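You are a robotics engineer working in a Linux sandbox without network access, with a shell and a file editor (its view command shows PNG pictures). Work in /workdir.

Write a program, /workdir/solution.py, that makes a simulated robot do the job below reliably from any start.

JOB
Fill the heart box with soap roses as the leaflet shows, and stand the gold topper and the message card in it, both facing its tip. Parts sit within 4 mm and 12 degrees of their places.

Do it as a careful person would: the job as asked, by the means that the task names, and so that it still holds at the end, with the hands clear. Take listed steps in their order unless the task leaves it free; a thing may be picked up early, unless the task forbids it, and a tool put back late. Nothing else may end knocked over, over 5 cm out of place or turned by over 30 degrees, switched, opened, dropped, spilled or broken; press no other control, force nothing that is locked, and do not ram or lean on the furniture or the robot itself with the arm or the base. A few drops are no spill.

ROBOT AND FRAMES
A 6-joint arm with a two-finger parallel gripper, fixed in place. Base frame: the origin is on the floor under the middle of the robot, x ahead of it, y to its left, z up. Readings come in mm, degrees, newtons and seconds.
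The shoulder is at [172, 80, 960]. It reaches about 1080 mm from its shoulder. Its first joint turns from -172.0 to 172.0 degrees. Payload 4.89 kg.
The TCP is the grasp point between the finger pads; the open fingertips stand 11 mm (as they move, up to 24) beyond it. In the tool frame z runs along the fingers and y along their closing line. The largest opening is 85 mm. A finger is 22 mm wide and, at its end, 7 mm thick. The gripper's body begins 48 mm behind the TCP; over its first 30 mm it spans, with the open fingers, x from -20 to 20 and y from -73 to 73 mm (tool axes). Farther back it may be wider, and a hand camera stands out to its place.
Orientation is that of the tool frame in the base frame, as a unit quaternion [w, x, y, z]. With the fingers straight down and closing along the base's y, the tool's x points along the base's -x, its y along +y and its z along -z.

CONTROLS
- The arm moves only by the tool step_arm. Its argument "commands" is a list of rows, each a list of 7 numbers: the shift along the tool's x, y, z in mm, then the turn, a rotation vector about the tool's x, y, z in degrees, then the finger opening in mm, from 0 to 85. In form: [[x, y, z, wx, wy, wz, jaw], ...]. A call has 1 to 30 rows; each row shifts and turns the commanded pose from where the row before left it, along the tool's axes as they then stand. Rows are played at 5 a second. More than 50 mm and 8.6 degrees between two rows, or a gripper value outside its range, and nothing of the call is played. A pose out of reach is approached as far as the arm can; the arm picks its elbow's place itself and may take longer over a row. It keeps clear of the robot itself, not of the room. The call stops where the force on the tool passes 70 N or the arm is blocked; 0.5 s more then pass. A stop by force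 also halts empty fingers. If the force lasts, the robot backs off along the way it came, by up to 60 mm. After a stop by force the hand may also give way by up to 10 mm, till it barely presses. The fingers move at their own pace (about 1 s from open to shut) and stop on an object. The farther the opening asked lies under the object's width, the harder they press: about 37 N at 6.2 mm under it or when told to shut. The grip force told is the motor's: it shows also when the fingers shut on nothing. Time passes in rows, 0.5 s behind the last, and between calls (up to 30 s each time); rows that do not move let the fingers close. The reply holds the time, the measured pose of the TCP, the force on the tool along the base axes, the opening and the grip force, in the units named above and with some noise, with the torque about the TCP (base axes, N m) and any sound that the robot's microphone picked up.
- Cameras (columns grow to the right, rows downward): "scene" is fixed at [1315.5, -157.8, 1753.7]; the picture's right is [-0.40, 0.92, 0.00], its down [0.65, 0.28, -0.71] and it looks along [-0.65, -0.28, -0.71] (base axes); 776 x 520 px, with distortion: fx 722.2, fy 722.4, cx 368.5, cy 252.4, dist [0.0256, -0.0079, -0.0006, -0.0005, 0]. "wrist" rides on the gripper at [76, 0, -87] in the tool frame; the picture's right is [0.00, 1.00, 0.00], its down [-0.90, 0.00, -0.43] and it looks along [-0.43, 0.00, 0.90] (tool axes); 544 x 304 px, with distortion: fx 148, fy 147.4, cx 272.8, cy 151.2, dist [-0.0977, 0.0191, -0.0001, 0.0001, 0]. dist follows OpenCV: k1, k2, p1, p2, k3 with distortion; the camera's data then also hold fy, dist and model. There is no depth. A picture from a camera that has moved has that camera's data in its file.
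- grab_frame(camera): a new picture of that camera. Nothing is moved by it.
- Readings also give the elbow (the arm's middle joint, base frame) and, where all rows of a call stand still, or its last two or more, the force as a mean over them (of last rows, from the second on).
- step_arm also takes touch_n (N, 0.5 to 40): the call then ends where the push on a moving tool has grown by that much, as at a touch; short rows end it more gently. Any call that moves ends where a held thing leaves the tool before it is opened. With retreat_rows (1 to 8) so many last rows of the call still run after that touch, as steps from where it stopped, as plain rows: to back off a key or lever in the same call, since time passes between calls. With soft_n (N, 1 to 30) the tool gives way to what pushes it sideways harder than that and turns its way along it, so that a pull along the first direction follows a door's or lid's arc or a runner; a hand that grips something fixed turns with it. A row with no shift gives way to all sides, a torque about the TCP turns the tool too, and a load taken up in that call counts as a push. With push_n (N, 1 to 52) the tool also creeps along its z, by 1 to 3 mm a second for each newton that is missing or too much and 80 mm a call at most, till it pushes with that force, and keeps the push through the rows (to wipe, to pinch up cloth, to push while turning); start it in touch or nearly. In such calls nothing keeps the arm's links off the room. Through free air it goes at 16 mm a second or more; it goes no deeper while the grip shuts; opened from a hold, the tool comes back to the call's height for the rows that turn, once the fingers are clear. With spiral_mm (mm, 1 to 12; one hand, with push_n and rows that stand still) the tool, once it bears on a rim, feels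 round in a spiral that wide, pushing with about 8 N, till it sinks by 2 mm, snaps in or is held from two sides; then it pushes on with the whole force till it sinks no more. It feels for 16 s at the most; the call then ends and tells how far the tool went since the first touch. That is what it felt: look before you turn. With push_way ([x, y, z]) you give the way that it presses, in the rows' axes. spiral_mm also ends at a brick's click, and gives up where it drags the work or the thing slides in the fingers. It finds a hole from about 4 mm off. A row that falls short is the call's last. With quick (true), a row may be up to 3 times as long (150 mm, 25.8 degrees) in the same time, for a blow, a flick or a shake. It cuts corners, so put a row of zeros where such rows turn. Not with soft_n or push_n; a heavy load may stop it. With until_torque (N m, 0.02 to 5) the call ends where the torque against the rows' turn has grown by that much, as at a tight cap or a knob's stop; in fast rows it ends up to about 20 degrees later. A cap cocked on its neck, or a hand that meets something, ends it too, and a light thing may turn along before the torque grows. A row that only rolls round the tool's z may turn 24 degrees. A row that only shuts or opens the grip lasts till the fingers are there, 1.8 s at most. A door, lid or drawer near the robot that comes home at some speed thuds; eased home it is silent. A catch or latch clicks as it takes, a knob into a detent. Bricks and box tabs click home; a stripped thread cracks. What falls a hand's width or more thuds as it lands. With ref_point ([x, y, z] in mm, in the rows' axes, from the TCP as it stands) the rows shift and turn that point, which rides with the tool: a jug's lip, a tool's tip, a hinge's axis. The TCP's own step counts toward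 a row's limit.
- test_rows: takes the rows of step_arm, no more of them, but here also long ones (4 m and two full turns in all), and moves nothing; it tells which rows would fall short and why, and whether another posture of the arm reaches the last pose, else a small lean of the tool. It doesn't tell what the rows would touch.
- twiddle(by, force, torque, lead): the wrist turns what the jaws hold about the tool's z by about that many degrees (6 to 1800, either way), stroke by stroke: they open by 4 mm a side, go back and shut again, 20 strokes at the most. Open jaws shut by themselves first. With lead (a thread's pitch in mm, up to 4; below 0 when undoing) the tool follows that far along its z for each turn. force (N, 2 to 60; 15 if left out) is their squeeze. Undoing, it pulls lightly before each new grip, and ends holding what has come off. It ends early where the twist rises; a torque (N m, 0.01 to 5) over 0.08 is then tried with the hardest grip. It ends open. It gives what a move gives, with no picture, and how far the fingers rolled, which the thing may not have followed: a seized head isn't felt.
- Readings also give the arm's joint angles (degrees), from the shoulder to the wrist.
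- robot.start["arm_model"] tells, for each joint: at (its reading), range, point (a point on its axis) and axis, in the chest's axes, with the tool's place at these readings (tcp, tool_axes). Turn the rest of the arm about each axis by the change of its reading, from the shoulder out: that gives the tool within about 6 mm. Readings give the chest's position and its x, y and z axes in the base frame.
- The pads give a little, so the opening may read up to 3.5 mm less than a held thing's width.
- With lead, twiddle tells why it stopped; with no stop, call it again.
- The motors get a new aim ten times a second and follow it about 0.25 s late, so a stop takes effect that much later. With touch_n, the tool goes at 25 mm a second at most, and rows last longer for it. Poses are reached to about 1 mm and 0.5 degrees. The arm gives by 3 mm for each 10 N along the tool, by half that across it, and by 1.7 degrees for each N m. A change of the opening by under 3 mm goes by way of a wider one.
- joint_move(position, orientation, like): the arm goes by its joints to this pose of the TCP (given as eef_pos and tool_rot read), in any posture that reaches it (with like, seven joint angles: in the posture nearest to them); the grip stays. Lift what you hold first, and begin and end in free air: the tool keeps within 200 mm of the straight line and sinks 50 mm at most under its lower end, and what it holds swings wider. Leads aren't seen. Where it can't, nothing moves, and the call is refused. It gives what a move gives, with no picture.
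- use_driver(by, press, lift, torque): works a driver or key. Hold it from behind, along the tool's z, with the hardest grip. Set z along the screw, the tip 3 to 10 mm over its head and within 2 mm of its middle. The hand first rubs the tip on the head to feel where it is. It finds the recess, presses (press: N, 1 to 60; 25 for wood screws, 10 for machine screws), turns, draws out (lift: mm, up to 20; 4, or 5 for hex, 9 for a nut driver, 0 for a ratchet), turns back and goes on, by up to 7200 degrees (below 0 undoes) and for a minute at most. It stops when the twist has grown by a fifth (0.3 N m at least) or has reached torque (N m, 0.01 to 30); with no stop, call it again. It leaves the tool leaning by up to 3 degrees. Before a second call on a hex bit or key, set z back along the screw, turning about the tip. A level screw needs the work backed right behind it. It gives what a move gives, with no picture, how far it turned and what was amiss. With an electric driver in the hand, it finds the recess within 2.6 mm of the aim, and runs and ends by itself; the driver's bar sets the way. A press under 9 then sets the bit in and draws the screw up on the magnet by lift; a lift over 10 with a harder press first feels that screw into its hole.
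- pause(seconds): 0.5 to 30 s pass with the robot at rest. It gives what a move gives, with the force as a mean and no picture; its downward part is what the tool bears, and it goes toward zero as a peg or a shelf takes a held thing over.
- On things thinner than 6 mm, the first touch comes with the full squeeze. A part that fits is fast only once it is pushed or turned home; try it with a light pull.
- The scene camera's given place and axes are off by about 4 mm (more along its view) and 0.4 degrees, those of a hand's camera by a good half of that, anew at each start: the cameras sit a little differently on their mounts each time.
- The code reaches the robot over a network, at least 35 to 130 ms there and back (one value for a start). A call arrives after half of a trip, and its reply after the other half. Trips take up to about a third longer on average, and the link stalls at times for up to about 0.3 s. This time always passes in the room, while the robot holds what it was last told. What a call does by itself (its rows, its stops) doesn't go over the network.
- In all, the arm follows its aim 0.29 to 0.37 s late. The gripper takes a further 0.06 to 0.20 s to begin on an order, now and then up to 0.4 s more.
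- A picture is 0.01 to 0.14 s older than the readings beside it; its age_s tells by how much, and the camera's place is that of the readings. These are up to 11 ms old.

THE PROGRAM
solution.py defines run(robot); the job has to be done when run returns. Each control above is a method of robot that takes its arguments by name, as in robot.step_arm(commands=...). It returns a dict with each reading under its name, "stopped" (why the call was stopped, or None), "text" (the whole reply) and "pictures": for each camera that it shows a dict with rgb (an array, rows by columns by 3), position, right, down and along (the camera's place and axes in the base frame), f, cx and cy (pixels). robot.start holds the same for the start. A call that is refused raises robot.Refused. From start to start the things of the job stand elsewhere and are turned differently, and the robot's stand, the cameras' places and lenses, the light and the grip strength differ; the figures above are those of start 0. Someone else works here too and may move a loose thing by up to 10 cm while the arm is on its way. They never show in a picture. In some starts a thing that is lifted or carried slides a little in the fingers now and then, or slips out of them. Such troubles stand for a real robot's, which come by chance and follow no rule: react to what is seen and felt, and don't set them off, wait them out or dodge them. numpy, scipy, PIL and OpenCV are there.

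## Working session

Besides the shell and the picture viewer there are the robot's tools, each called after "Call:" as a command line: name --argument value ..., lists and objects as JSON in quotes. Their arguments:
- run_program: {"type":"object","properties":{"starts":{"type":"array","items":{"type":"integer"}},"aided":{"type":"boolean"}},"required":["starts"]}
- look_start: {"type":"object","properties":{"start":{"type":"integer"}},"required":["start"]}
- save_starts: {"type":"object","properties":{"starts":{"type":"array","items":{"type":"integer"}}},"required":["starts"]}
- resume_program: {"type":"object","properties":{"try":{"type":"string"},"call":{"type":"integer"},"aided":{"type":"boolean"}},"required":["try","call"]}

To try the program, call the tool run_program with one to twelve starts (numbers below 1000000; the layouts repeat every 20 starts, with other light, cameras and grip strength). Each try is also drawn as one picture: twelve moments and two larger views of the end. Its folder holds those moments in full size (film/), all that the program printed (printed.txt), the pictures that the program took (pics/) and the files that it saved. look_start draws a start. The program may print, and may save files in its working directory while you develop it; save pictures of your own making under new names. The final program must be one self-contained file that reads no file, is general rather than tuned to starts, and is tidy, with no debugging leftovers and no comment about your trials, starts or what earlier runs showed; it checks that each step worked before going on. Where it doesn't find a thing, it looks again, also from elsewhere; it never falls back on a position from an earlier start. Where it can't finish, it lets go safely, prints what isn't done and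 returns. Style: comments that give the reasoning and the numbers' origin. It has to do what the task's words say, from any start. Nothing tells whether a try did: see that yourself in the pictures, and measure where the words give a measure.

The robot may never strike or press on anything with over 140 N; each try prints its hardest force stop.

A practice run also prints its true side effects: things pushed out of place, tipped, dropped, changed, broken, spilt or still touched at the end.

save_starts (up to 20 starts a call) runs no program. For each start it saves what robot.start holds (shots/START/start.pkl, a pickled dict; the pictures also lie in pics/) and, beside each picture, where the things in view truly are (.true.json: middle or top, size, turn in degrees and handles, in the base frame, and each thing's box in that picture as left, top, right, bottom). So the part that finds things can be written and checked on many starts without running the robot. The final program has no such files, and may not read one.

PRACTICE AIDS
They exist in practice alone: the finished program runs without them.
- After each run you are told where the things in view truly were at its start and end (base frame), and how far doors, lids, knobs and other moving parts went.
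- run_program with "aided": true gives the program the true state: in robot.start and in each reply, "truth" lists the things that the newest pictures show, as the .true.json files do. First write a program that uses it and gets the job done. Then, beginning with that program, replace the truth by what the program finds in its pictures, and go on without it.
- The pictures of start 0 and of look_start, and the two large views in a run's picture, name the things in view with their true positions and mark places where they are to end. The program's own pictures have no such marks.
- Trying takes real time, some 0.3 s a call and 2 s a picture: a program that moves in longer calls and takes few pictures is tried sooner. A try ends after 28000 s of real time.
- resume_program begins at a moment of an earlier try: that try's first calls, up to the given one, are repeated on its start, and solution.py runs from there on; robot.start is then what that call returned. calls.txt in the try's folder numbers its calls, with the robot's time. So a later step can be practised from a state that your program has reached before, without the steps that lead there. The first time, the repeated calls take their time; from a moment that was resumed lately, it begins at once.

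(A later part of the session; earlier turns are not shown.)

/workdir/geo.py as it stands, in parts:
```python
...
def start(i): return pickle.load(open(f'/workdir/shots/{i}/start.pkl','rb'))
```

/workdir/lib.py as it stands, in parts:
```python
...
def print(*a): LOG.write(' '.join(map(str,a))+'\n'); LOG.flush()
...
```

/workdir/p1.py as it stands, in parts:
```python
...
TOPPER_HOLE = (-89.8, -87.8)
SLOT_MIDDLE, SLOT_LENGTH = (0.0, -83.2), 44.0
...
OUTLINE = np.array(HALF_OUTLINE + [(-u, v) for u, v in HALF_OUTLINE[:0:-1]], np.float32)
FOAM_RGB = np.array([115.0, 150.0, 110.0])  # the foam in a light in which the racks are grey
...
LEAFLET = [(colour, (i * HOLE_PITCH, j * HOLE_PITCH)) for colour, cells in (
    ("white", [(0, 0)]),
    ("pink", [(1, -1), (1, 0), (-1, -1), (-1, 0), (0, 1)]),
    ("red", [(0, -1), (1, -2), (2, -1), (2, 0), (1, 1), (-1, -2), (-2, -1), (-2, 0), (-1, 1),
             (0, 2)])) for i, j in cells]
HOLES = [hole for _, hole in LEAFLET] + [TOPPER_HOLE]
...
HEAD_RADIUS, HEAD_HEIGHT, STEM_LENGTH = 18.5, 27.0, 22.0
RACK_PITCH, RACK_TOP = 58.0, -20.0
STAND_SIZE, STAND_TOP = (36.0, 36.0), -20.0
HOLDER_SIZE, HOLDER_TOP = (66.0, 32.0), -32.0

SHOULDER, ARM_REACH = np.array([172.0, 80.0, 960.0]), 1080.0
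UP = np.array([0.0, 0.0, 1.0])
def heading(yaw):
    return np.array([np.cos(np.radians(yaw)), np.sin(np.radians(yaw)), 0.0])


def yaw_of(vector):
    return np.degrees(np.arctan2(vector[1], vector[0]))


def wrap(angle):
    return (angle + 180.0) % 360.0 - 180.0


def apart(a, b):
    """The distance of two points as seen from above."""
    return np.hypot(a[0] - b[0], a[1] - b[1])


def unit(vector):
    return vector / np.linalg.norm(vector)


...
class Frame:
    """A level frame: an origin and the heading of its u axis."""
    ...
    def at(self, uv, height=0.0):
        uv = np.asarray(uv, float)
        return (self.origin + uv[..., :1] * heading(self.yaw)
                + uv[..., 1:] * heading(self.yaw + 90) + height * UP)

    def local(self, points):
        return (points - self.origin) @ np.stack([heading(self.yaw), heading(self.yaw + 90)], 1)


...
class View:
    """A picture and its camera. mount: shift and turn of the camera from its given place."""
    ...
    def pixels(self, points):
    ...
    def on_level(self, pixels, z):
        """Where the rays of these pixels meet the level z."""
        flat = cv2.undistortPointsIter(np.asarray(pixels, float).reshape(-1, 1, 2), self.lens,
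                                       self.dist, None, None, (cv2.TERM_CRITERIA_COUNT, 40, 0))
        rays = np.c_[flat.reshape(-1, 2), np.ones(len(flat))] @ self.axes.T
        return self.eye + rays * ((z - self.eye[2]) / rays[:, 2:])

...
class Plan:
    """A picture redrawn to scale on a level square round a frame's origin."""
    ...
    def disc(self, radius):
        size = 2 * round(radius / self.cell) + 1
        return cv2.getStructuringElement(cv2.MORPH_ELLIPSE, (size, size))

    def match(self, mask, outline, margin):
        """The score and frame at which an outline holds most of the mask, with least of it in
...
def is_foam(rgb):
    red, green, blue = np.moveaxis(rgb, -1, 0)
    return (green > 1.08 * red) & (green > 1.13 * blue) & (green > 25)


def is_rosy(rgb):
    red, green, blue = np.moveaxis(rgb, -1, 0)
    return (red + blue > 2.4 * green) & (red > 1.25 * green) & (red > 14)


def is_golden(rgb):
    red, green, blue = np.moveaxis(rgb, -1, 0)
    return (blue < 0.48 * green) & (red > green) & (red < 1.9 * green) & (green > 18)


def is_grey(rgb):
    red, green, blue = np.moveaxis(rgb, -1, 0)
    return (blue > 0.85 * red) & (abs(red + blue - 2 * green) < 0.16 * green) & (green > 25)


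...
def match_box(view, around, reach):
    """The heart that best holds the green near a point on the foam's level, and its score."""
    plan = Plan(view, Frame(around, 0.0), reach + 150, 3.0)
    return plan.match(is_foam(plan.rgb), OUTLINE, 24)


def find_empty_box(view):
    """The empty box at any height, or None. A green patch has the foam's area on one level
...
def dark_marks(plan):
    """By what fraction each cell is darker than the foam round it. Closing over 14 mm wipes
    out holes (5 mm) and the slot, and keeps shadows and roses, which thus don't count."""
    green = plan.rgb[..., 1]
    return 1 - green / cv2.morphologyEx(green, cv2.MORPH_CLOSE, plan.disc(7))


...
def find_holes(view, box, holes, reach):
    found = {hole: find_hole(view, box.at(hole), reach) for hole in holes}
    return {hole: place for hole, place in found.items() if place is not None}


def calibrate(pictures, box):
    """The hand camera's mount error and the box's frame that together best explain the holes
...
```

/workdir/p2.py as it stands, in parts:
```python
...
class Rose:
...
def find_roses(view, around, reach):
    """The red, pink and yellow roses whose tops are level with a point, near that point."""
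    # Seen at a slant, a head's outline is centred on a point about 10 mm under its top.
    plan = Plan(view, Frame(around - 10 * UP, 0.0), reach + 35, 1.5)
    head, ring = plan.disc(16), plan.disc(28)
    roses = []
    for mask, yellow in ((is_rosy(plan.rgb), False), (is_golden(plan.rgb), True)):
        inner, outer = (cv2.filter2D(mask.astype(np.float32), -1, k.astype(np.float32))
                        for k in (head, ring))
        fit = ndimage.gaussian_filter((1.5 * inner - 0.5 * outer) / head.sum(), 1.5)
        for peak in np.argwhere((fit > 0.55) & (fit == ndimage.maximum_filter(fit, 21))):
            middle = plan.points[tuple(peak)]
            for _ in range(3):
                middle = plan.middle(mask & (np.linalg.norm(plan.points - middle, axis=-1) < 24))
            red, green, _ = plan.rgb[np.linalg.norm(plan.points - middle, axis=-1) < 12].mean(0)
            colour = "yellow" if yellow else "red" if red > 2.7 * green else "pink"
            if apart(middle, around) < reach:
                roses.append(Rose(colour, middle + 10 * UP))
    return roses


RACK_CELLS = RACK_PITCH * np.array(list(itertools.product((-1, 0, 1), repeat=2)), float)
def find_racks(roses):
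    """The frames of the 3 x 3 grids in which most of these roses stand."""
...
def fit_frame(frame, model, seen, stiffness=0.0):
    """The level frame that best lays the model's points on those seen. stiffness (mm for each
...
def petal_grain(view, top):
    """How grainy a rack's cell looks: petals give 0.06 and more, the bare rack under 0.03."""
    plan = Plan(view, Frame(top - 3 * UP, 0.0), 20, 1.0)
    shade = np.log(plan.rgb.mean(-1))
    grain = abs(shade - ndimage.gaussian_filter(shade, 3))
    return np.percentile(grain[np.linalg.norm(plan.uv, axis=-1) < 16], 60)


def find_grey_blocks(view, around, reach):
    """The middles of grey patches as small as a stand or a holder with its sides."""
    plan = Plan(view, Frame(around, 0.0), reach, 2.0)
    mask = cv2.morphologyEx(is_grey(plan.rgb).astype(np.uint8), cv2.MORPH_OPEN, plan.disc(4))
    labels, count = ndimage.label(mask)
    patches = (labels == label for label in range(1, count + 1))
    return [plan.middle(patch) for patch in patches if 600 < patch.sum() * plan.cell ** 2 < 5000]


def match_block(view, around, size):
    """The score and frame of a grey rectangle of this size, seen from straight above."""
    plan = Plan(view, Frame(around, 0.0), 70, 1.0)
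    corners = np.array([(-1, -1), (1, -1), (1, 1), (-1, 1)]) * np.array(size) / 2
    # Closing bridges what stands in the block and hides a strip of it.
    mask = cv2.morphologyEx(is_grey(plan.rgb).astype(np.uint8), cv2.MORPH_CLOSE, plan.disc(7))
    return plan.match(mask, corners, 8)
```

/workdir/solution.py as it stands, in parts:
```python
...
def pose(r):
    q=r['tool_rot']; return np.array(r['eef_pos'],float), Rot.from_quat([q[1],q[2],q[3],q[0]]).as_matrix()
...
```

View /workdir/v/a.png

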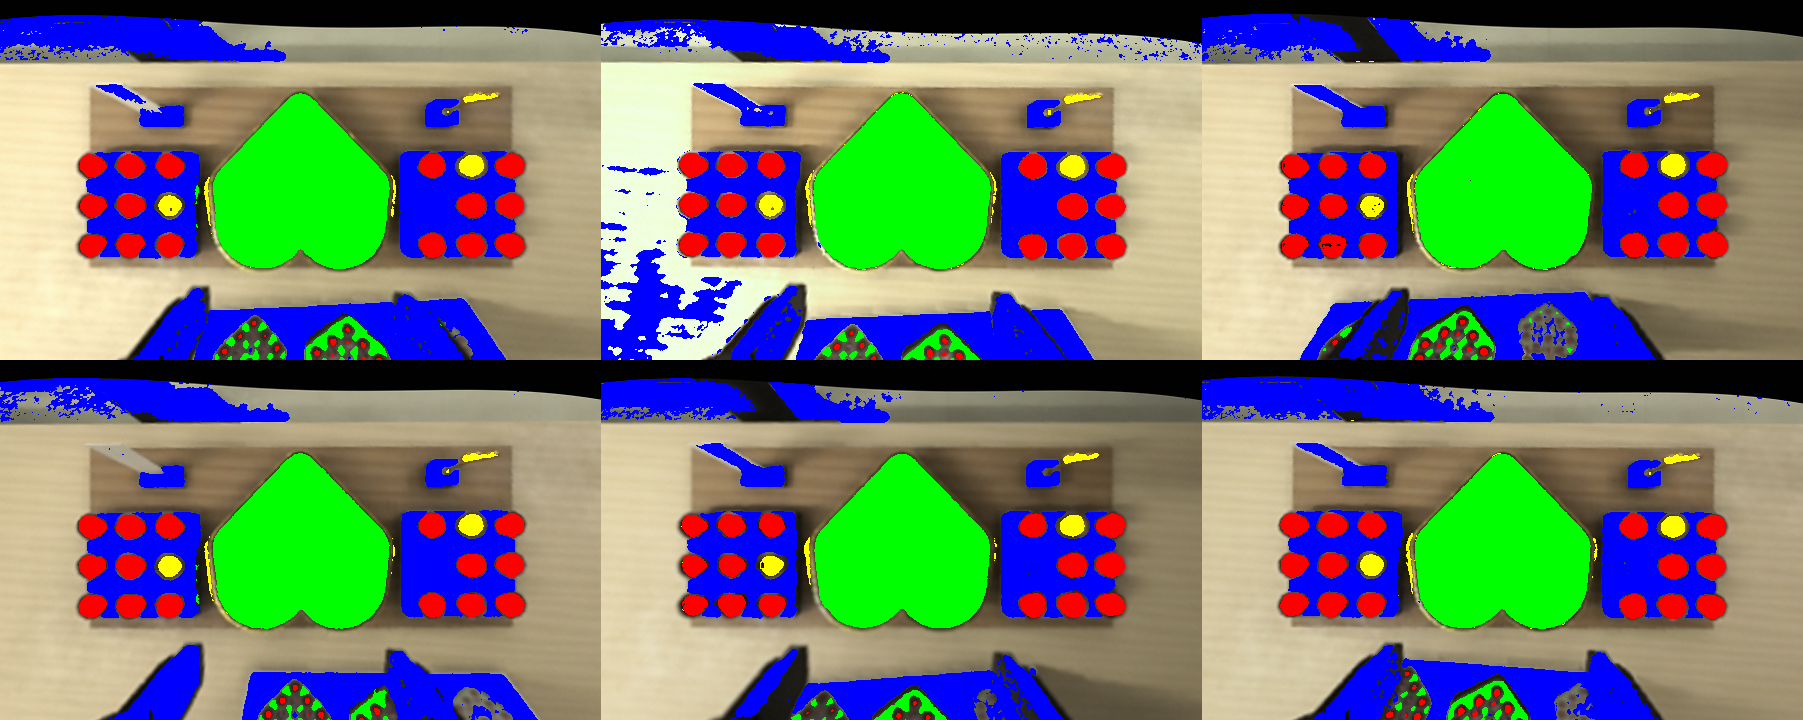

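```bash
cd /workdir && cat > t.py <<'E'
exec(open('p1.py').read()+open('p2.py').read())
import pickle,time
np.set_printoptions(precision=0,suppress=True,linewidth=200)
M=pickle.load(open('M.pkl','rb'))
for s in [1,8,9,14,17,26]:
    m,o,y=M[s]; box=Frame(o,y)
    L=lambda n:pickle.load(open(f'runs/009_start{s}/{n}.pkl','rb'))
    print(s,[np.median(Plan(View(L(n),m),Frame(box.at((85,-80)),0),15,2).rgb.reshape(-1,3),0) for n in 'o0 o1 c0 c1 rA t0'.split()])
E
python3 t.py; head -c 1500 runs/007_start2/log.txt; grep -h -m3 -B1 -A6 "left the tool" runs/006_start0/*.txt | cut -c1-400 | head -20
```

```text
1 [array([105., 136., 101.], dtype=float32), array([100., 129.,  95.], dtype=float32), array([100., 129.,  95.], dtype=float32), array([ 97., 126.,  93.], dtype=float32), array([104., 135., 100.], dtype=float32), array([105., 136., 100.], dtype=float32)]
8 [array([133., 165., 123.], dtype=float32), array([126., 156., 116.], dtype=float32), array([117., 146., 108.], dtype=float32), array([124., 154., 114.], dtype=float32), array([125., 155., 114.], dtype=float32), array([126., 156., 116.], dtype=float32)]
9 [array([ 96., 121.,  91.], dtype=float32), array([ 81., 103.,  77.], dtype=float32), array([ 91., 115.,  87.], dtype=float32), array([ 94., 119.,  89.], dtype=float32), array([ 98., 123.,  92.], dtype=float32), array([ 96., 121.,  91.], dtype=float32)]
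14 [array([ 87., 121.,  98.], dtype=float32), array([ 86., 119.,  96.], dtype=float32), array([ 96., 132., 107.], dtype=float32), array([ 94., 130., 106.], dtype=float32), array([ 85., 117.,  95.], dtype=float32), array([ 83., 115.,  93.], dtype=float32)]
17 [array([ 90., 113.,  80.], dtype=float32), array([ 88., 112.,  78.], dtype=float32), array([ 95., 120.,  85.], dtype=float32), array([ 85., 107.,  75.], dtype=float32), array([ 79., 100.,  70.], dtype=float32), array([ 85., 108.,  75.], dtype=float32)]
26 [array([ 99., 123.,  91.], dtype=float32), array([ 99., 124.,  91.], dtype=float32), array([ 98., 123.,  91.], dtype=float32), array([105., 131.,  97.], dtype=float32), array([ 92., 115.,  85.], dtype=float32), array([ 95., 119.,  88.], dtype=float32)]
go t=2.2 [ 510. -450. 1000.] err [-0.5 -0.1 -2.4] [ 0.26  0.02 -0.18] w 85.1 0.0 F [0.2, -0.5, 0.4] [0.04, 0.01, 0.02] None []
go t=3.5 [ 510. -450.  900.] err [-0.6  0.1 -0.9] [ 0.11 -0.04 -0.03] w 85.1 0.0 F [1.0, 0.0, -0.9] [0.0, 0.02, -0.01] None []
go t=4.3 [ 510. -450.  900.] err [-0.3   0.1  -0.83] [ 0.11 -0.04 -0.03] w 85.1 0.1 F [0.4, -0.5, -0.3] [-0.05, 0.04, 0.0] None []
go t=5.2 [ 510. -450.  900.] err [-0.3  0.1 -0.8] [ 0.11 -0.04 -0.03] w 85.1 0.0 F [0.0, 0.1, 0.2] [0.02, 0.02, -0.01] None []
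go t=6.1 [ 510. -450.  900.] err [-0.4   0.1  -0.83] [ 0.11 -0.04 -0.03] w 85.1 0.1 F [-0.8, -0.1, 0.4] [-0.01, 0.0, -0.02] None []
go t=7.0 [ 510. -450.  900.] err [-0.3  0.1 -0.8] [ 0.11 -0.04 -0.03] w 85.1 0.1 F [0.0, -0.9, -1.2] [-0.01, 0.01, -0.03] None []
go t=7.9 [ 510. -450.  900.] err [-0.3   0.1  -0.83] [ 0.11 -0.04 -0.03] w 85.1 0.0 F [-0.5, -0.2, 0.3] [0.01, 0.02, 0.01] None []
go t=8.7 [ 510. -450.  900.] err [-0.3  0.1 -0.8] [ 0.11 -0.04 -0.03] w 85.1 0.1 F [1.2, -0.4, 0.5] [0.02, 0.03, -0.01] None []
go t=9.6 [ 510. -450.  900.] err [-0.3   0.1  -0.83] [ 0.11 -0.04 -0.03] w 85.1 0.0 F [-0.4, 0.2, -0.7] [-0.01, 0.01, -0.04] None []
go t=10.5 [ 510. -450.  900.] err [-0.3  0.1 -0.8] [ 0.11 -0.04 -0.03] w 85.1 0.1 F [0.6, -0.5, -0.1] [0.0, 0.0, -0.01] None []
go t=11.4 [ 510. -450.  900.] err [-0.3   0.1  -0.83] [ 0.11 -0.04 -0.03] w 85.1 0.0 F [1.1, -0.2, 0.6] [0.02, -0.01, 0.01] None []
go t=12.2 [ 510. -450.  900.] err [-0.3  0.1 -0.8] [ 0.11 -0.04 -0.03] w 8go t=415.7 [ 286.5 -378.9  866.8] err [-0.6 -1.   1.2] [ 0.11 -0.    0.11] w 1.4 29.6 F [0.0, 0.4, -1.1] [0.02, 0.02, 0.0] None []
go t=417.6 [ 286.5 -378.9 1006.8] err [ 0.5  0.6 -4.1] [-0.34 -0.11  0.11] w 0.0 29.6 F [-0.9, 0.7, -0.6] [0.03, -0.04, -0.01] stopped in row 5: the held thing left the tool; the commanded pose is now the measured one []
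time_s: 417.6
eef_pos: [287.0, -378.3, 1002.7]
tool_rot: [0.001, -0.001, 1.0, -0.003]
ft_force: [-0.9, 0.7, -0.6]
torque: [0.03, -0.04, -0.01]
gripper_width: 0.0
--
chest axes: [[1.0, 0.0, 0.0], [0.0, 1.0, -0.0001], [0.0, 0.0001, 1.0]]
stopped in row 5: the held thing left the tool; the commanded pose is now the measured one
go t=419.8 [ 510.3 -568.4 1008. ] err [-1.9  2.3 -1.1] [ 0.11  0.23 -0.  ] w 0.0 29.7 F [-0.3, -0.2, -0.5] [0.02, 0.0, -0.02] None []
go t=421.2 [ 510.2 -568.3  920. ] err [-1.4  1.3 -1.1] [-0.11  0.11  0.11] w 0.0 29.3 F [0.5, -0.2, -0.4] [0.0, -0.01, -0.01] None []
go t=422.1 [ 511.6 -569.6  921.1] err [-1.9  0.9 -1.3] [-0.11  0.    0.11] w 0.0 29.6 F [-0.3, 0.8, 0.3] [0.02, -0.03, -0.04] None []
go t=423.1 [ 512.1 -569.2  921.3] err [-2.4  0.5 -1.4] [-0.11  0.    0.11] w 0.0 30.0 F [-0.4, 0.1, 0.5] [0.04, 0.01, -0.01] None []
go t=424.1 [ 512.6 -568.8  921.4] err [-1.2 -0.2 -1.3] [-0.11  0.11  0.11] w 0.0 29.9 F [0.2, -0.1, -0.9] [-0.01, 0.01, 0.0] None []
go t=425.0 [ 511.4 -568.1  921.3] err [-1.4  0.3 -1.1] [-0.11  0.    0.11] w 0.0 29.3 F [0.6, -0.1, 0.0] [0.02, -0.02, -0.01] None []
```

```bash
cd /workdir && python3 - <<'E'
s=open('p1.py').read()
s=s.replace("""    return (blue > 0.85 * red) & (abs(red + blue - 2 * green) < 0.16 * green) & (green > 25)
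""","""    neutral = (blue > 0.85 * red) & (abs(red + blue - 2 * green) < 0.16 * green)
    return neutral & (green > 25) & (green < 160)  # brighter: the card, or glare on the table


def is_wood(rgb):
    red, green, blue = np.moveaxis(rgb, -1, 0)
    return (red > green) & (red < 1.45 * green) & (blue < 0.88 * green) & (blue > 0.5 * green)
""")
open('p1.py','w').write(s)
s=open('p2.py').read()
s=s.replace("about 10 mm under","about 7 mm under").replace("around - 10 * UP","around - 7 * UP").replace("middle + 10 * UP","middle + 7 * UP")
a=s.index("def find_grey_blocks")
s=s[:a]+'''def find_grey_blocks(view, around, reach):
    """The middles of grey patches on wood, as small as the stand or the holder with its sides."""
    plan = Plan(view, Frame(around, 0.0), reach, 2.0)
    mask = cv2.morphologyEx(is_grey(plan.rgb).astype(np.uint8), cv2.MORPH_OPEN, plan.disc(5))
    labels, count = ndimage.label(cv2.morphologyEx(mask, cv2.MORPH_CLOSE, plan.disc(4)))
    wood, blocks = is_wood(plan.rgb), []
    for label in range(1, count + 1):
        patch = labels == label
        if 500 < patch.sum() * plan.cell ** 2 < 5000:
            away = ndimage.distance_transform_edt(~patch) * plan.cell
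            if wood[(away > 5) & (away < 20)].mean() > 0.6:
                blocks.append(plan.middle(patch))
    return blocks


def find_holder(view, around):
    """The frame of the card's holder (u along its slit), seen from straight above, or None."""
    plan = Plan(view, Frame(around, 0.0), 80, 1.0)
    corners = np.array([(-1, -1), (1, -1), (1, 1), (-1, 1)]) * np.array(HOLDER_SIZE) / 2
    # Closing bridges the slit and the strip that the card hides.
    mask = cv2.morphologyEx(is_grey(plan.rgb).astype(np.uint8), cv2.MORPH_CLOSE, plan.disc(8))
    score, holder = plan.match(mask, corners, 8)
    return holder if score > 0.68 and apart(holder.origin, around) < 45 else None


def find_topper(view, around):
    """The frame of the topper's heart (u along its face), or None. From straight above it is
    a golden bar; the glints on it are bridged, and the collar below is too small to count."""
    plan = Plan(view, Frame(around, 0.0), 50, 0.5)
    mask = cv2.morphologyEx(is_golden(plan.rgb).astype(np.uint8), cv2.MORPH_CLOSE, plan.disc(4))
    bar = np.array([(-1, -1), (1, -1), (1, 1), (-1, 1)]) * np.array([HEART_WIDTH, 6]) / 2
    score, heart = plan.match(mask, bar, 3)
    print('  topper score', round(float(score), 2), heart)  # dbg
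    return heart if score > 0.3 and apart(heart.origin, around) < 25 else None


def shows_message(view, writing):
    """Whether red writing shows on a card. writing: the frame of its line (u along the card)."""
    across, up = np.meshgrid(np.arange(-13, 13, 0.5), np.arange(-9, 9, 0.5))
    rgb = view.colours(writing.at(np.stack([across, 0 * across], -1)) + up[..., None] * UP)
    redness = rgb[..., 0] / rgb[..., 1]
    paper, ink = np.percentile(redness, [25, 95])
    print('  message', round(float(paper), 2), round(float(ink), 2))  # dbg
    return 0.95 < paper < 1.3 and ink > 1.12 * paper


def find_slot(view, guess):
    """The frame of the card's slot near a guess of it, or None."""
    plan = Plan(view, guess, 40, 0.5)
    near = (abs(plan.uv[..., 0]) < SLOT_LENGTH / 2 + 7) & (abs(plan.uv[..., 1]) < 7)
    dark = dark_marks(plan) * near
    labels, count = ndimage.label((dark > 0.5 * dark.max()) & ~is_rosy(plan.rgb))
    if dark.max() < 0.3 or count == 0:
        return None
    line = labels == 1 + np.argmax(np.bincount(labels.ravel())[1:])
    u, v = plan.uv[line].T
    slope, offset = np.polyfit(u, v, 1, w=np.sqrt(dark[line]))
    ends = np.percentile(u, [2, 98])
    print('  slot', ends.round(1), round(offset, 2), round(np.degrees(slope), 2), dark.max().round(2))  # dbg
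    if abs(ends[1] - ends[0] - SLOT_LENGTH) > 5:
        return None
    middle = ends.mean()
    return Frame(guess.at((middle, offset + slope * middle)), guess.yaw + np.degrees(slope))


def find_end(view, root, end, length, contrast, swing):
    """The pixel at which a thin thing that runs from root toward end really ends, and how
    strongly it stands out. It may have swung about root by up to swing mm at its end.

    contrast is a picture that is high on the thing and zero on the foam. The end is where the
    last `length` mm stand out most from their flanks, and what lies beyond them least."""
    tip, base, inner = view.pixels([end, root, end + unit(root - end) * length])
    span = np.linalg.norm(tip - inner)
    reach = swing * view.lens[0, 0] / np.linalg.norm(end - view.eye)
    shifts = np.arange(-reach, reach, 0.2)
    tips = tip + np.stack(np.meshgrid(shifts, shifts), -1).reshape(-1, 1, 2)
    along = (tips - base) / np.linalg.norm(tips - base, axis=-1, keepdims=True)
    aside = along[..., ::-1] * (1, -1)

    def ridge(first, last):
        line = tips + along * np.linspace(first, last, 8)[:, None]
        middle, left, right = (
            ndimage.map_coordinates(contrast, (line + side * aside).T[::-1], order=1).T
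            for side in (0, -3.5, 3.5))
        return (middle - np.maximum(left, right)).mean(1)

    # The first term picks the thing out; the step between the last two marks its very end.
    body = ridge(-span, -1)
    best = np.argmax(np.minimum(body, 1.5 * ridge(-2.5, 0)) * 0.5 + ridge(-2.5, 0) - ridge(0, 2.5).clip(0))
    return tips[best, 0], body[best]
'''
open('p2.py','w').write(s)
s=open('p1.py').read()
s=s.replace('''STAND_SIZE, STAND_TOP = (36.0, 36.0), -20.0
HOLDER_SIZE, HOLDER_TOP = (66.0, 32.0), -32.0
''','''ROSE_TOP = RACK_TOP + HEAD_HEIGHT
HOLDER_SIZE, HOLDER_TOP = (66.0, 32.0), -32.0
CARD_WIDTH, CARD_HEIGHT, CARD_TOP, CARD_DEPTH = 42.0, 120.0, 74.0, 26.0
WRITING_UNDER_TOP = 16.0
HEART_WIDTH, TOPPER_HEIGHT, TOPPER_TOP, TOPPER_DEPTH = 42.0, 99.0, 57.0, 22.0
''')
open('p1.py','w').write(s)
E
cat > p3.py <<'E'


# ---------------------------------------------------------------------------- the arm

class Trouble(Exception):
    """A step didn't work."""


class Slipped(Trouble):
    """The part is no longer in the fingers."""


CAMERA = np.array([76.0, 0.0, -87.0])  # in the tool frame


def hand(yaw, lean=0.0):
    """The hand pointing down with its camera toward yaw. A positive lean tips it toward the
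    camera's side, so that the camera sees more of what hangs under the fingers."""
    upright = np.stack([heading(yaw), -heading(yaw + 90), -UP], 1)
    return Rotation.from_matrix(upright) * Rotation.from_rotvec([0, -np.radians(lean), 0])


def hand_points():
    """Points 6 mm apart throughout the lower hand, opened for a rose, in the tool frame."""
    blocks = [((-11, 11), (23, 31), (-17, 22)),      # a pad
              ((-19, 19), (23, 53), (-40, -17)),     # its knuckle
              ((-20, 20), (0, 73), (-90, -40)),      # the links
              ((-58, 38), (0, 38), (-130, -88)),     # the body
              ((64, 100), (0, 15), (-125, -86))]     # the camera
    half = np.array([point for block in blocks for point in itertools.product(
        *(np.linspace(low, high, int((high - low) / 6) + 2) for low, high in block))])
    return np.vstack([half, half * (1, -1, 1)])


class Arm:
    """Moves to poses in the base frame. step_arm adds its rows to the pose last commanded,
    so that pose (aim) is kept here beside the measured one."""

    def __init__(self, robot):
        self.robot, self.jaw = robot, 85.0
        self.read(robot.start)
        self.aim, self.aim_turn = self.place, self.turn

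    def read(self, reply):
        w, x, y, z = reply["tool_rot"]
        self.place, self.turn = np.array(reply["eef_pos"], float), Rotation.from_quat([x, y, z, w])
        self.width = reply["gripper_width"]

    def point(self, in_tool):
        return self.place + self.turn.apply(in_tool)

    def rows(self, place, turn, step):
        """Equal rows from the aim to a pose, within the limits of 50 mm and 8.6 degrees."""
        shift, twist = place - self.aim, (self.aim_turn.inv() * turn).as_rotvec()
        count = int(max(np.linalg.norm(shift) / step, np.degrees(np.linalg.norm(twist)) / 8)) + 1
        turns = self.aim_turn * Rotation.from_rotvec(np.outer(np.arange(count) / count, twist))
        return [[*row.tolist(), *np.degrees(twist / count).tolist(), self.jaw]
                for row in turns.inv().apply(shift / count)]

    def reaches(self, place, turn):
        reply = self.robot.test_rows(commands=self.rows(place, turn, 400)[:30])
        return "every row is in reach" in reply["text"]

    def move(self, place=None, turn=None, jaw=None, step=45.0, rest=0, **options):
        """One straight move, then `rest` still rows. Returns why it stopped early, or None."""
        place = self.aim if place is None else place
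        turn = self.aim_turn if turn is None else turn
        self.jaw = self.jaw if jaw is None else float(jaw)
        rows = self.rows(place, turn, step) + [[0.0] * 6 + [self.jaw]] * rest
        for first in range(0, len(rows), 30):
            reply = self.robot.step_arm(commands=rows[first:first + 30], **options)
            self.read(reply)
            log('   mv %.1f' % reply['time_s'], place.round(1), (self.place - place).round(1), 'w', self.width, reply['grip_force'], reply['ft_force'], reply['stopped'])  # dbg
            if reply["stopped"]:
                self.aim, self.aim_turn = self.place, self.turn
                if "left the tool" in reply["stopped"]:
                    raise Slipped("it slipped out of the fingers")
                return reply["stopped"]
        self.aim, self.aim_turn = place, turn
        return None

    def go(self, *target, **options):
        """A move through free air, which nothing should stop."""
        stopped = self.move(*target, **options)
        if stopped:
            raise Trouble(f"the arm {stopped}")

    def rise(self, z, **options):
        if self.aim[2] < z - 1:
            self.go(np.r_[self.aim[:2], z], **options)

    def travel(self, place, turn, height, **options):
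        """Up to a height, across, and down to a pose."""
        self.rise(height)
        over = np.r_[place[:2], max(height, place[2])]
        # The wrist can't turn the camera through the side that faces away from the robot.
        side = bearing(place)
        before, after = (wrap(yaw_of(t.apply([1, 0, 0])) - side) for t in (self.aim_turn, turn))
        if abs(after - before) > 170:
            self.go((self.aim + over) / 2, hand(side + (before + after) / 2))
        if over[2] > place[2] + 1:
            self.go(over, turn)
        self.go(place, turn, **options)

    def settle(self, in_tool, goal, tolerance, **options):
        """Brings a point of the tool to a goal. The joints stick and leave 1 to 3 mm of error,
        which the readings show, so it is commanded away."""
        for _ in range(6):
            error = goal - self.point(in_tool)
            if np.linalg.norm(error * (1, 1, 0.3)) < tolerance:
                return
            self.go(self.aim + error * 0.85, rest=1, **options)

    def lower(self, depth, force, step):
        """Goes down until it touches with this force. Returns whether it did."""
        return bool(self.move(self.aim - depth * UP, step=step, touch_n=force))


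def bearing(place):
    """The heading from a place to the robot. With the camera on that side the hand leans away
    from the robot, which lengthens its reach, and keeps off whatever stands behind the work."""
    return yaw_of(SHOULDER - place)


@dataclass
class Held:
    """A part in the fingers, in the tool frame. Where it slides, it swings about the pads."""
    pivot: np.ndarray  # where the pads hold it
    foot: np.ndarray   # the middle of its lower end
    mark: np.ndarray   # the point of that end which the camera sees

    @property
    def axis(self):
        return unit(self.foot - self.pivot)

    def swing_to(self, eye, ray):
        """Swings it until its mark lies on a ray from the camera."""
        arm, to_pivot = self.mark - self.pivot, self.pivot - eye
        beyond = np.sqrt(max(arm @ arm - to_pivot @ to_pivot + (ray @ to_pivot) ** 2, 0))
        seen = eye + ray * (ray @ to_pivot + beyond)
        swing = turn_between(arm, seen - self.pivot)
        self.foot, self.mark = self.pivot + swing.apply([self.foot - self.pivot, arm])

    def lengthen(self, by):
        shift = self.axis * by
        self.foot, self.mark = self.foot + shift, self.mark + shift


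def turn_between(a, b):
    """The smallest turn that takes one direction to another."""
    axis = np.cross(unit(a), unit(b))
    sine = np.linalg.norm(axis)
    return Rotation.from_rotvec(axis * np.arctan2(sine, unit(a) @ unit(b)) / max(sine, 1e-9))
E
cat > p4.py <<'E'


# ---------------------------------------------------------------------------- the job

# At these leans the stem's tip shows beyond the rose's head or the topper's collar. With more
# lean the fingers would brush the neighbouring roses.
ROSE_LEAN, TOPPER_LEAN = 13.0, 20.0
# A head grips at 35 mm; 5 mm less presses with about 20 N, which is gentle on soap.
ROSE_OPEN, ROSE_GRIP, ROSE_RELEASE = 46.0, 30.0, 44.0
FLAT_OPEN = 30.0    # for the card and the topper, which may lean by 10 mm in their holders
FINGER_REACH = 24.0  # the fingertips beyond the TCP
HOVER = HEAD_HEIGHT + 8  # a part's foot this high over the foam passes over the roses


class Job:
    def __init__(self, robot):
        self.robot, self.arm = robot, Arm(robot)
        self.mount, self.balance = np.zeros(6), np.ones(3)
        self.hand_points = hand_points()
        self.box = self.holder = self.topper = None
        self.stock = []     # the roses in the racks
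        self.filled = set()  # the holes that hold their parts
        self.card_stands = False

    # ------------------------------------------------------------------------ looking

    @property
    def foam(self):
        return self.box.origin[2]

    def look(self, camera="wrist"):
        picture = self.robot.grab_frame(camera=camera)["pictures"][camera]
        return View(picture, self.mount, self.balance) if camera == "wrist" else View(picture)

    def look_from(self, eye, yaw, lean):
        turn = hand(yaw, lean)
        self.arm.travel(eye - turn.apply(CAMERA), turn, self.travel_height(), rest=2)
        return self.look()

    def look_down_on(self, place, height, yaw=None):
        """A view from straight above; the lean brings the place near the picture's middle."""
        return self.look_from(place + height * UP, bearing(place) if yaw is None else yaw, -10)

    def overview(self, yaw_change=0.0):
        """From 340 mm up the whole board shows, with its length across the picture."""
        yaws = self.box.yaw + np.array([90, -90])
        yaw = min(yaws, key=lambda yaw: abs(wrap(yaw - bearing(self.box.origin))))
        return self.look_down_on(self.box.origin, 340, yaw + yaw_change)

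    def travel_height(self):
        """The TCP's height at which empty fingers pass over everything, even a standing card."""
        return self.foam - CARD_DEPTH + CARD_HEIGHT + FINGER_REACH + 10

    def sightings(self):
        """Pictures in which to seek the box: those at hand, then from other places."""
        yield View(self.robot.start["pictures"]["scene"])
        yield View(self.robot.start["pictures"]["wrist"])
        height = max(self.arm.place[2], SHOULDER[2]) + 120
        first = yaw_of(self.arm.place - SHOULDER)
        for swing in (0, -40, -80, -40, 0, 40, 80):
            place = np.r_[(SHOULDER + 480 * heading(first + swing))[:2], height]
            self.arm.travel(place, hand(bearing(place), -10), height, rest=2)
            yield self.look("scene")
            yield self.look()

    def find_box(self):
        """Finds the box, and calibrates the hand camera and the colours on it."""
        for sighting in self.sightings():
            self.box = find_empty_box(sighting)
            if self.box and self.measure_box():
                return
        self.box = None
        raise Trouble("the heart box wasn't found")

    def measure_box(self):
        for _ in range(2):  # a guess from afar is up to 100 mm off; from above, about 10 mm
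            view, guess = self.overview(), self.box
            self.box = find_empty_box(view) or guess
            if np.linalg.norm(self.box.origin - guess.origin) < 60:
                break
        if self.box is guess:
            return False
        # Turning the hand tells the mount's sideways error from the box's place, and leaning
        # it tells the error along the fingers from the box's height.
        pictures, side = [view.picture], bearing(self.box.origin)
        for turn, lean, back, height in ((-60, 0, 60, 230), (0, -20, 0, 240), (0, 20, 130, 190),
                                         (60, 0, 60, 230)):
            eye = self.box.origin + back * heading(side + turn) + height * UP
            pictures.append(self.look_from(eye, side + turn, lean).picture)
        mount, box, misfit = calibrate(pictures, self.box)
        print('calib', mount.round(2), box.origin.round(1), round(box.yaw, 2), round(misfit, 3))  # dbg
        if misfit > 0.25:  # a good fit leaves under 0.1 pixel
            return False
        self.mount, self.box = mount, box
        foam = Plan(View(view.picture, mount), box, 60, 2.0).rgb
        self.balance = FOAM_RGB / np.median(foam.reshape(-1, 3), 0)
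        return True

    def in_box(self, place):
        return cv2.pointPolygonTest(OUTLINE, tuple(self.box.local(place).tolist()), False) > 0

    def open_holes(self):
        return [hole for hole in HOLES if hole not in self.filled]

    def follow_box(self, view, reach=7.0):
        """Updates the box, which is light and slides, from the holes that show. Returns them."""
        found = find_holes(view, self.box, self.open_holes(), reach)
        if found:
            self.box = fit_frame(self.box, list(found), list(found.values()), stiffness=0.3)
        return found

    def box_has_moved(self, view):
        """Whether the green fits the heart clearly better elsewhere. The holes alone can't
        tell, as their pattern repeats."""
        score, best = match_box(view, self.box.origin, 110)
        plan = Plan(view, self.box, 170, 3.0)
        inside = cv2.fillPoly(np.zeros(plan.rgb.shape[:2], np.uint8),
                              [np.round((OUTLINE - plan.uv[0, 0]) / 3).astype(np.int32)], 1)
        here = (is_foam(plan.rgb) * (2.0 * inside - cv2.dilate(inside, plan.disc(24)))).sum()
        log('  moved?', round(float(score), 3), round(here / inside.sum(), 3), best)  # dbg
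        return score > here / inside.sum() + 0.06

    def find_box_again(self):
        for yaw_change in (0, 40):
            view = self.overview(yaw_change)
            score, box = match_box(view, self.box.origin, 130)
            print('  box again', round(float(score), 2), box)  # dbg
            if score > 0.3:  # full of roses, it still shows over half of its foam
                self.box = box
                self.follow_box(view, 12)
                return
        raise Trouble("the heart box was lost from sight")

    def take_stock(self, view):
        """Lists the roses outside the box. The white one is as grey as the racks; it is sought
        in the cells that the coloured ones leave free."""
        level = self.box.origin + ROSE_TOP * UP
        self.stock = [rose for rose in find_roses(view, level, 430) if not self.in_box(rose.top)]
        for rack in find_racks(self.stock):
            for top in rack.at(RACK_CELLS):
                if (min(apart(top, rose.top) for rose in self.stock) > 25
                        and petal_grain(view, top) > 0.04):
                    self.stock.append(Rose("white", top))
        print('stock', ''.join(sorted(r.colour[0] for r in self.stock)))  # dbg

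    def find_holders(self, view):
        """Goes over each small grey block to see whether the card or the topper stands in it."""
        self.holder = self.topper = None
        for block in find_grey_blocks(view, self.box.origin + (HOLDER_TOP + 4) * UP, 430):
            above = self.look_down_on(np.r_[block[:2], self.foam], 230)
            topper = find_topper(above, np.r_[block[:2], self.foam + TOPPER_TOP - 7])
            if topper:
                self.topper = topper
            else:
                holder = find_holder(above, np.r_[block[:2], self.foam + HOLDER_TOP])
                self.holder = holder or self.holder
        print('holders', self.holder, self.topper)  # dbg

    def survey(self):
        """Finds all parts, looking again from another angle if some are missing."""
        for yaw_change in (0, 30, -20):
            view = self.overview(yaw_change)
            self.take_stock(view)
            if not (self.holder and self.topper):
                self.find_holders(view)
            colours = [rose.colour for rose in self.stock]
            wanted = [colour for colour, _ in LEAFLET]
            if self.holder and self.topper and all(
                    colours.count(colour) >= wanted.count(colour) for colour in wanted):
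                return

    # ------------------------------------------------------------------------ keeping clear

    def obstacles(self):
        """What stands up from the board, as upright cylinders: (middle of the top, radius)."""
        things = [(rose.top, HEAD_RADIUS) for rose in self.stock]
        things += [(self.box.at(hole, HEAD_HEIGHT), HEAD_RADIUS) for hole in self.filled]
        if self.holder:
            things += [(self.holder.at((u, 0), CARD_TOP - HOLDER_TOP), 14) for u in (-12, 0, 12)]
        if self.topper:
            things += [(self.topper.at((u, 0), 7), 11) for u in (-12, 0, 12)]
        if self.card_stands:
            things.append((self.box.at(SLOT_MIDDLE, CARD_HEIGHT - CARD_DEPTH), 24))
        return things

    def clearance(self, place, turn, target):
        """The gap between the hand in a pose and everything but the thing at target."""
        points = place + turn.apply(self.hand_points)
        return min(np.maximum(np.linalg.norm(points[:, :2] - top[:2], axis=1) - radius,
                              points[:, 2] - top[2]).min()
                   for top, radius in self.obstacles() if apart(top, target) > 20)

    def carry_height(self, goal, hang):
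        """The TCP's height at which a part that hangs so far under it clears the way to goal."""
        way = np.linspace(self.arm.place, goal, 30)
        tops = [top[2] for top, radius in self.obstacles()
                if np.linalg.norm(way[:, :2] - top[:2], axis=1).min() < radius + 45]
        return max([self.foam + HOVER] + [top + 12 for top in tops]) + hang

    def nearest_yaw(self, yaws, place):
        return min(yaws, key=lambda yaw: abs(wrap(yaw - bearing(place))))

    # ------------------------------------------------------------------------ gripping

    def grip(self, place, turn, jaw, widths, descent):
        """Comes down on a part from `descent` above, feeling its way, and closes on it."""
        arm = self.arm
        arm.go(place + descent * UP, turn, rest=1)
        arm.settle(np.zeros(3), place + descent * UP, 1.0)
        if arm.lower(descent, force=6, step=5):
            raise Trouble("the fingers met something on the way down")
        arm.settle(np.zeros(3), place, 0.8)
        arm.go(jaw=jaw, rest=2)
        if not widths[0] < arm.width < widths[1]:
            raise Trouble(f"the fingers closed to {arm.width:.1f} mm, which doesn't fit the part")

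    def hold(self, pivot, foot, mark):
        """The part just gripped, from its points in the base frame."""
        points = self.arm.turn.inv().apply(np.array([pivot, foot, mark]) - self.arm.place)
        points[:, 1] = 0  # the pads have centred it
        return Held(*points)

    def check_grip(self, width):
        if self.arm.width < width - 1.0:
            raise Slipped("it slipped out of the fingers")

    def carry(self, held, foot, turn):
        """Draws the part out of its holder and brings its foot to a point over the box."""
        arm, width = self.arm, self.arm.width
        place = foot - turn.apply(held.foot)
        height = self.carry_height(place, place[2] - foot[2])
        arm.rise(min(height, arm.aim[2] + 30), step=12)
        arm.travel(place, turn, height, rest=2)
        self.check_grip(width)

    def measure_held(self, view, held, contrast, length, swing):
        """Finds the held part's mark against the foam. Returns whether it showed."""
        arm = self.arm
        root = held.mark - held.axis * np.linalg.norm(held.foot - held.pivot)
        pixel, strength = find_end(view, arm.point(root), arm.point(held.mark), length, contrast, swing)
        log('  end', (pixel - view.pixels(arm.point(held.mark))).round(2), round(float(strength), 2))  # dbg
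        dbg_crop(view, view.pixels(arm.point(held.mark)), pixel)  # dbg
        if strength < 0.1:
            return False
        ray = unit(view.on_level(pixel, self.foam)[0] - view.eye)
        before = held.foot  # dbg
        held.swing_to(arm.turn.inv().apply(view.eye - arm.place), arm.turn.inv().apply(ray))
        log('  foot moved', (held.foot - before).round(2))  # dbg
        return True

    def upright(self, held, turn):
        """The hand's turn, tipped so that the part hangs within 2 degrees of upright."""
        tilt = turn_between(turn.apply(held.axis), -UP).as_rotvec()
        angle = np.degrees(np.linalg.norm(tilt))
        return turn if angle < 2 else Rotation.from_rotvec(tilt * min(1, 12 / angle)) * turn

    def push_in(self, held, mouth, turn, depth, tolerance):
        """Aims the foot at a mouth in the foam and lowers it until it touches. Returns how
        deep it went."""
        arm, width = self.arm, self.arm.width
        over = mouth + 4 * UP
        if apart(arm.point(held.foot), mouth) > 6:
            level = np.r_[mouth[:2], arm.point(held.foot)[2]]
            arm.go(level - turn.apply(held.foot), turn)
            if not arm.move(mouth + 10 * UP - turn.apply(held.foot), turn, step=8, rest=1, touch_n=6):
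                arm.settle(held.foot, mouth + 8 * UP, 3.0)
        arm.settle(held.foot, over, tolerance)
        log('  aimed', (arm.point(held.foot) - over).round(2))  # dbg
        if not arm.lower(9, force=4, step=1.5):
            arm.lower(depth - 2, force=6, step=2.5)
        self.check_grip(width)
        sunk = self.foam - arm.point(held.foot)[2]
        log('  sunk', round(sunk, 1), (arm.point(held.foot) - mouth).round(1))  # dbg
        return sunk

    def seat(self, name, held, turn, depth, tolerance, aim, probes):
        """Seats the held part, or raises. aim(held) takes a look, corrects `held` and returns
        the mouth. After a miss it looks again, and then tries the probes (u, v) round the aim."""
        arm = self.arm
        for attempt, probe in enumerate([(0, 0), (0, 0)] + probes):
            if attempt < 2 or attempt % 4 == 2:
                mouth = aim(held)
            target = Frame(mouth, self.box.yaw).at(probe)
            sunk = self.push_in(held, target, self.upright(held, turn), depth, tolerance)
            if sunk > 5:
                print(name, 'try', attempt, 'sunk %.1f' % sunk, 'tilt %.1f' % np.degrees(turn_between(turn.apply(held.axis), -UP).magnitude())) if attempt or abs(sunk - depth) > 1.5 or turn_between(turn.apply(held.axis), -UP).magnitude() > .08 else None  # dbg
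                return sunk
            if sunk > -5:  # it stands on the foam, which tells how far it really hangs
                held.lengthen(-sunk)
            arm.rise(arm.aim[2] + 5, step=5)
        raise Trouble("it wouldn't go in")

    def release(self, jaw):
        self.arm.go(jaw=jaw, rest=1)
        self.arm.rise(self.arm.aim[2] + FINGER_REACH + 12, step=12)

    # ------------------------------------------------------------------------ roses

    def sight_rose(self, rose, turn):
        """Corrects a rose's place from above it. Returns whether it is still there."""
        place = rose.top + 75 * UP
        self.arm.travel(place, turn, self.carry_height(place, FINGER_REACH), jaw=ROSE_OPEN, rest=1)
        view = self.look()
        if rose.colour == "white":  # it stands in a grid with its neighbours
            shifts = [seen.top - other.top for seen in find_roses(view, rose.top, 95)
                      for other in self.stock if apart(seen.top, other.top) < 10]
            if len(shifts) < 2:
                return False
            rose.top = rose.top + np.median(shifts, 0)
            log('  white', rose.top, petal_grain(view, rose.top))  # dbg
            return petal_grain(view, rose.top) > 0.04
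        for seen in find_roses(view, rose.top, 12):
            if seen.colour == rose.colour:
                rose.top = seen.top
                log('  rose', rose.top.round(1))  # dbg
                return True
        return False

    def rose_grip(self, rose, yaw):
        """The TCP's place: level with the head's top, shifted so that the leaning pads are
        centred on the head 11 mm lower, where it is widest."""
        return rose.top + 11 * np.tan(np.radians(ROSE_LEAN)) * heading(yaw)

    def pick_rose(self, colour, place_yaw):
        stock = [rose for rose in self.stock if rose.colour == colour]
        if not stock:
            raise Trouble(f"no {colour} rose was found")
        rose = min(stock, key=lambda rose: apart(rose.top, self.box.origin))

        def merit(yaw):  # 8 mm of room is enough; beyond that, less turning is better
            room = self.clearance(self.rose_grip(rose, yaw), hand(yaw, ROSE_LEAN), rose.top)
            return min(room, 8) - 0.01 * abs(wrap(yaw - place_yaw))

        yaws = sorted(place_yaw + np.arange(-60, 61, 15), key=merit, reverse=True)
        yaw = next((yaw for yaw in yaws
                    if self.arm.reaches(self.rose_grip(rose, yaw), hand(yaw, ROSE_LEAN))), None)
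        if yaw is None:
            self.stock.remove(rose)
            raise Trouble(f"a {colour} rose is out of reach")
        turn = hand(yaw, ROSE_LEAN)
        log('pick', colour, rose.top.round(), yaw, merit(yaw))  # dbg
        if not self.sight_rose(rose, turn):
            raise Trouble(f"the {colour} rose isn't where it was")
        self.grip(self.rose_grip(rose, yaw), turn, ROSE_GRIP, (32, 39), FINGER_REACH + 6)
        self.stock.remove(rose)
        tip = rose.top - (HEAD_HEIGHT + STEM_LENGTH) * UP
        return self.hold(rose.top - 11 * UP, tip, tip)

    def stem_aim(self, hole, turn, contrast, length, swing):
        """How to aim a stem: it hovers a little short of its hole, where the camera sees both
        apart and the stem against bare foam."""
        def aim(held):
            for _ in range(3):
                toward_camera = unit(turn.apply([1, 0, 0]) * (1, 1, 0))
                self.carry(held, self.box.at(hole, HOVER) + 18 * toward_camera, turn)
                view = self.look()
                found = {} if self.box_has_moved(view) else self.follow_box(view)
                if hole in found:
                    self.measure_held(view, held, contrast(view), length, swing)
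                    log('  hole', found[hole].round(2), (found[hole] - self.box.at(hole)).round(2), len(found))  # dbg
                    return (found[hole] + self.box.at(hole)) / 2
                self.find_box_again()
            raise Trouble("its hole wasn't seen")
        return aim

    def plant_rose(self, colour, hole):
        # On a diagonal of the grid the fingers have room between the neighbouring heads.
        yaw = self.nearest_yaw(self.box.yaw + np.array([45, 135, 225, 315]), self.box.origin)
        turn = hand(yaw, ROSE_LEAN)
        held = self.pick_rose(colour, yaw)
        aim = self.stem_aim(hole, turn, darkness, 9, 9)
        ring = [2.2 * heading(angle)[:2] for angle in (0, 180, 90, 270, 45, 225, 135, 315)]
        sunk = self.seat(f"{colour}{hole}", held, turn, STEM_LENGTH, 0.6, aim, ring)
        self.release(ROSE_RELEASE)
        self.filled.add(hole)

    # ------------------------------------------------------------------------ card and topper

    def stand_card(self):
        arm, holder = self.arm, self.holder
        side = self.nearest_yaw(holder.yaw + np.array([90, -90]), holder.origin)
        writing = Frame(np.r_[holder.origin[:2], self.foam + CARD_TOP - WRITING_UNDER_TOP], holder.yaw)
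        view = self.look_from(writing.origin + 110 * heading(side) + 150 * UP, side, 0)
        facing = side if shows_message(view, writing) else side + 180
        swing = self.box.yaw + 90 - facing
        yaw = min(holder.yaw + np.array([0, 180]), key=lambda yaw: max(
            abs(wrap(yaw - bearing(holder.origin))), abs(wrap(yaw + swing - bearing(self.box.origin)))))
        top = np.r_[holder.origin[:2], self.foam + CARD_TOP]
        arm.travel(top + 45 * UP, hand(yaw), self.travel_height(), jaw=FLAT_OPEN)
        self.grip(top, hand(yaw), 0, (0.7, 4), FINGER_REACH + 6)
        self.holder = None
        foot = top - CARD_HEIGHT * UP
        held = self.hold(top - 11 * UP, foot, foot + CARD_WIDTH / 2 * heading(yaw))
        turn = hand(yaw + swing)

        def aim(held):
            for _ in range(3):
                slot = Frame(self.box.at(SLOT_MIDDLE), self.box.yaw)
                self.carry(held, slot.origin + HOVER * UP - turn.apply(CAMERA * (1, 0, 0)), turn)
                view = self.look()
                slot = None if self.box_has_moved(view) else find_slot(view, slot)
                if slot:
                    self.carry(held, slot.at((0, 9), HOVER), turn)
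                    view = self.look()
                    self.measure_held(view, held, warmth(view), 60, 16)
                    return slot.origin
                self.find_box_again()
            raise Trouble("its slot wasn't seen")

        probes = [(u, v) for u in (0, 1.5, -1.5) for v in (0.8, -0.8, 0, 1.6)]
        sunk = self.seat("card", held, turn, CARD_DEPTH, 0.35, aim, probes)
        self.release(FLAT_OPEN)
        self.card_stands = True

    def stand_topper(self):
        arm, heart = self.arm, self.topper
        yaw = self.nearest_yaw(heart.yaw + np.array([0, 180]), heart.origin)
        top = np.r_[heart.origin[:2], self.foam + TOPPER_TOP]
        place = top - 3 * UP + 11 * np.tan(np.radians(TOPPER_LEAN)) * heading(yaw)
        arm.travel(place + 45 * UP, hand(yaw, TOPPER_LEAN), self.travel_height(), jaw=FLAT_OPEN)
        self.grip(place, hand(yaw, TOPPER_LEAN), 0, (1.5, 5), FINGER_REACH + 8)
        self.topper = None
        foot = top - TOPPER_HEIGHT * UP
        held = self.hold(top - 14 * UP, foot, foot)
        turn = hand(self.nearest_yaw(self.box.yaw + np.array([0, 180]), self.box.origin), TOPPER_LEAN)
        aim = self.stem_aim(TOPPER_HOLE, turn, warmth, 10, 14)
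        ring = [2.0 * heading(angle)[:2] for angle in (0, 180, 90, 270, 45, 225, 135, 315)]
        sunk = self.seat("topper", held, turn, TOPPER_DEPTH, 0.5, aim, ring)
        self.release(FLAT_OPEN)
        self.filled.add(TOPPER_HOLE)


def darkness(view):
    """High on a dark green stem, zero on foam."""
    green = np.asarray(view.picture["rgb"], np.float32)[..., 1]
    return 1 - green / np.maximum(cv2.morphologyEx(green, cv2.MORPH_CLOSE, np.ones((11, 11))), 1)


def warmth(view):
    """High on cream and gold, zero on foam, whether lit or shaded."""
    rgb = view.picture["rgb"] * view.balance / FOAM_RGB
    return (rgb[..., 0] - rgb[..., 1]).astype(np.float32)


def run(robot):
    job = Job(robot)
    job.find_box()
    job.survey()
    steps = [(f"{c} rose", lambda c=c, h=h: job.plant_rose(c, h)) for c, h in LEAFLET] + [("card", job.stand_card), ("topper", job.stand_topper)]
    for name, step in steps:
        for attempt in range(3):
            try:
                step()
                break
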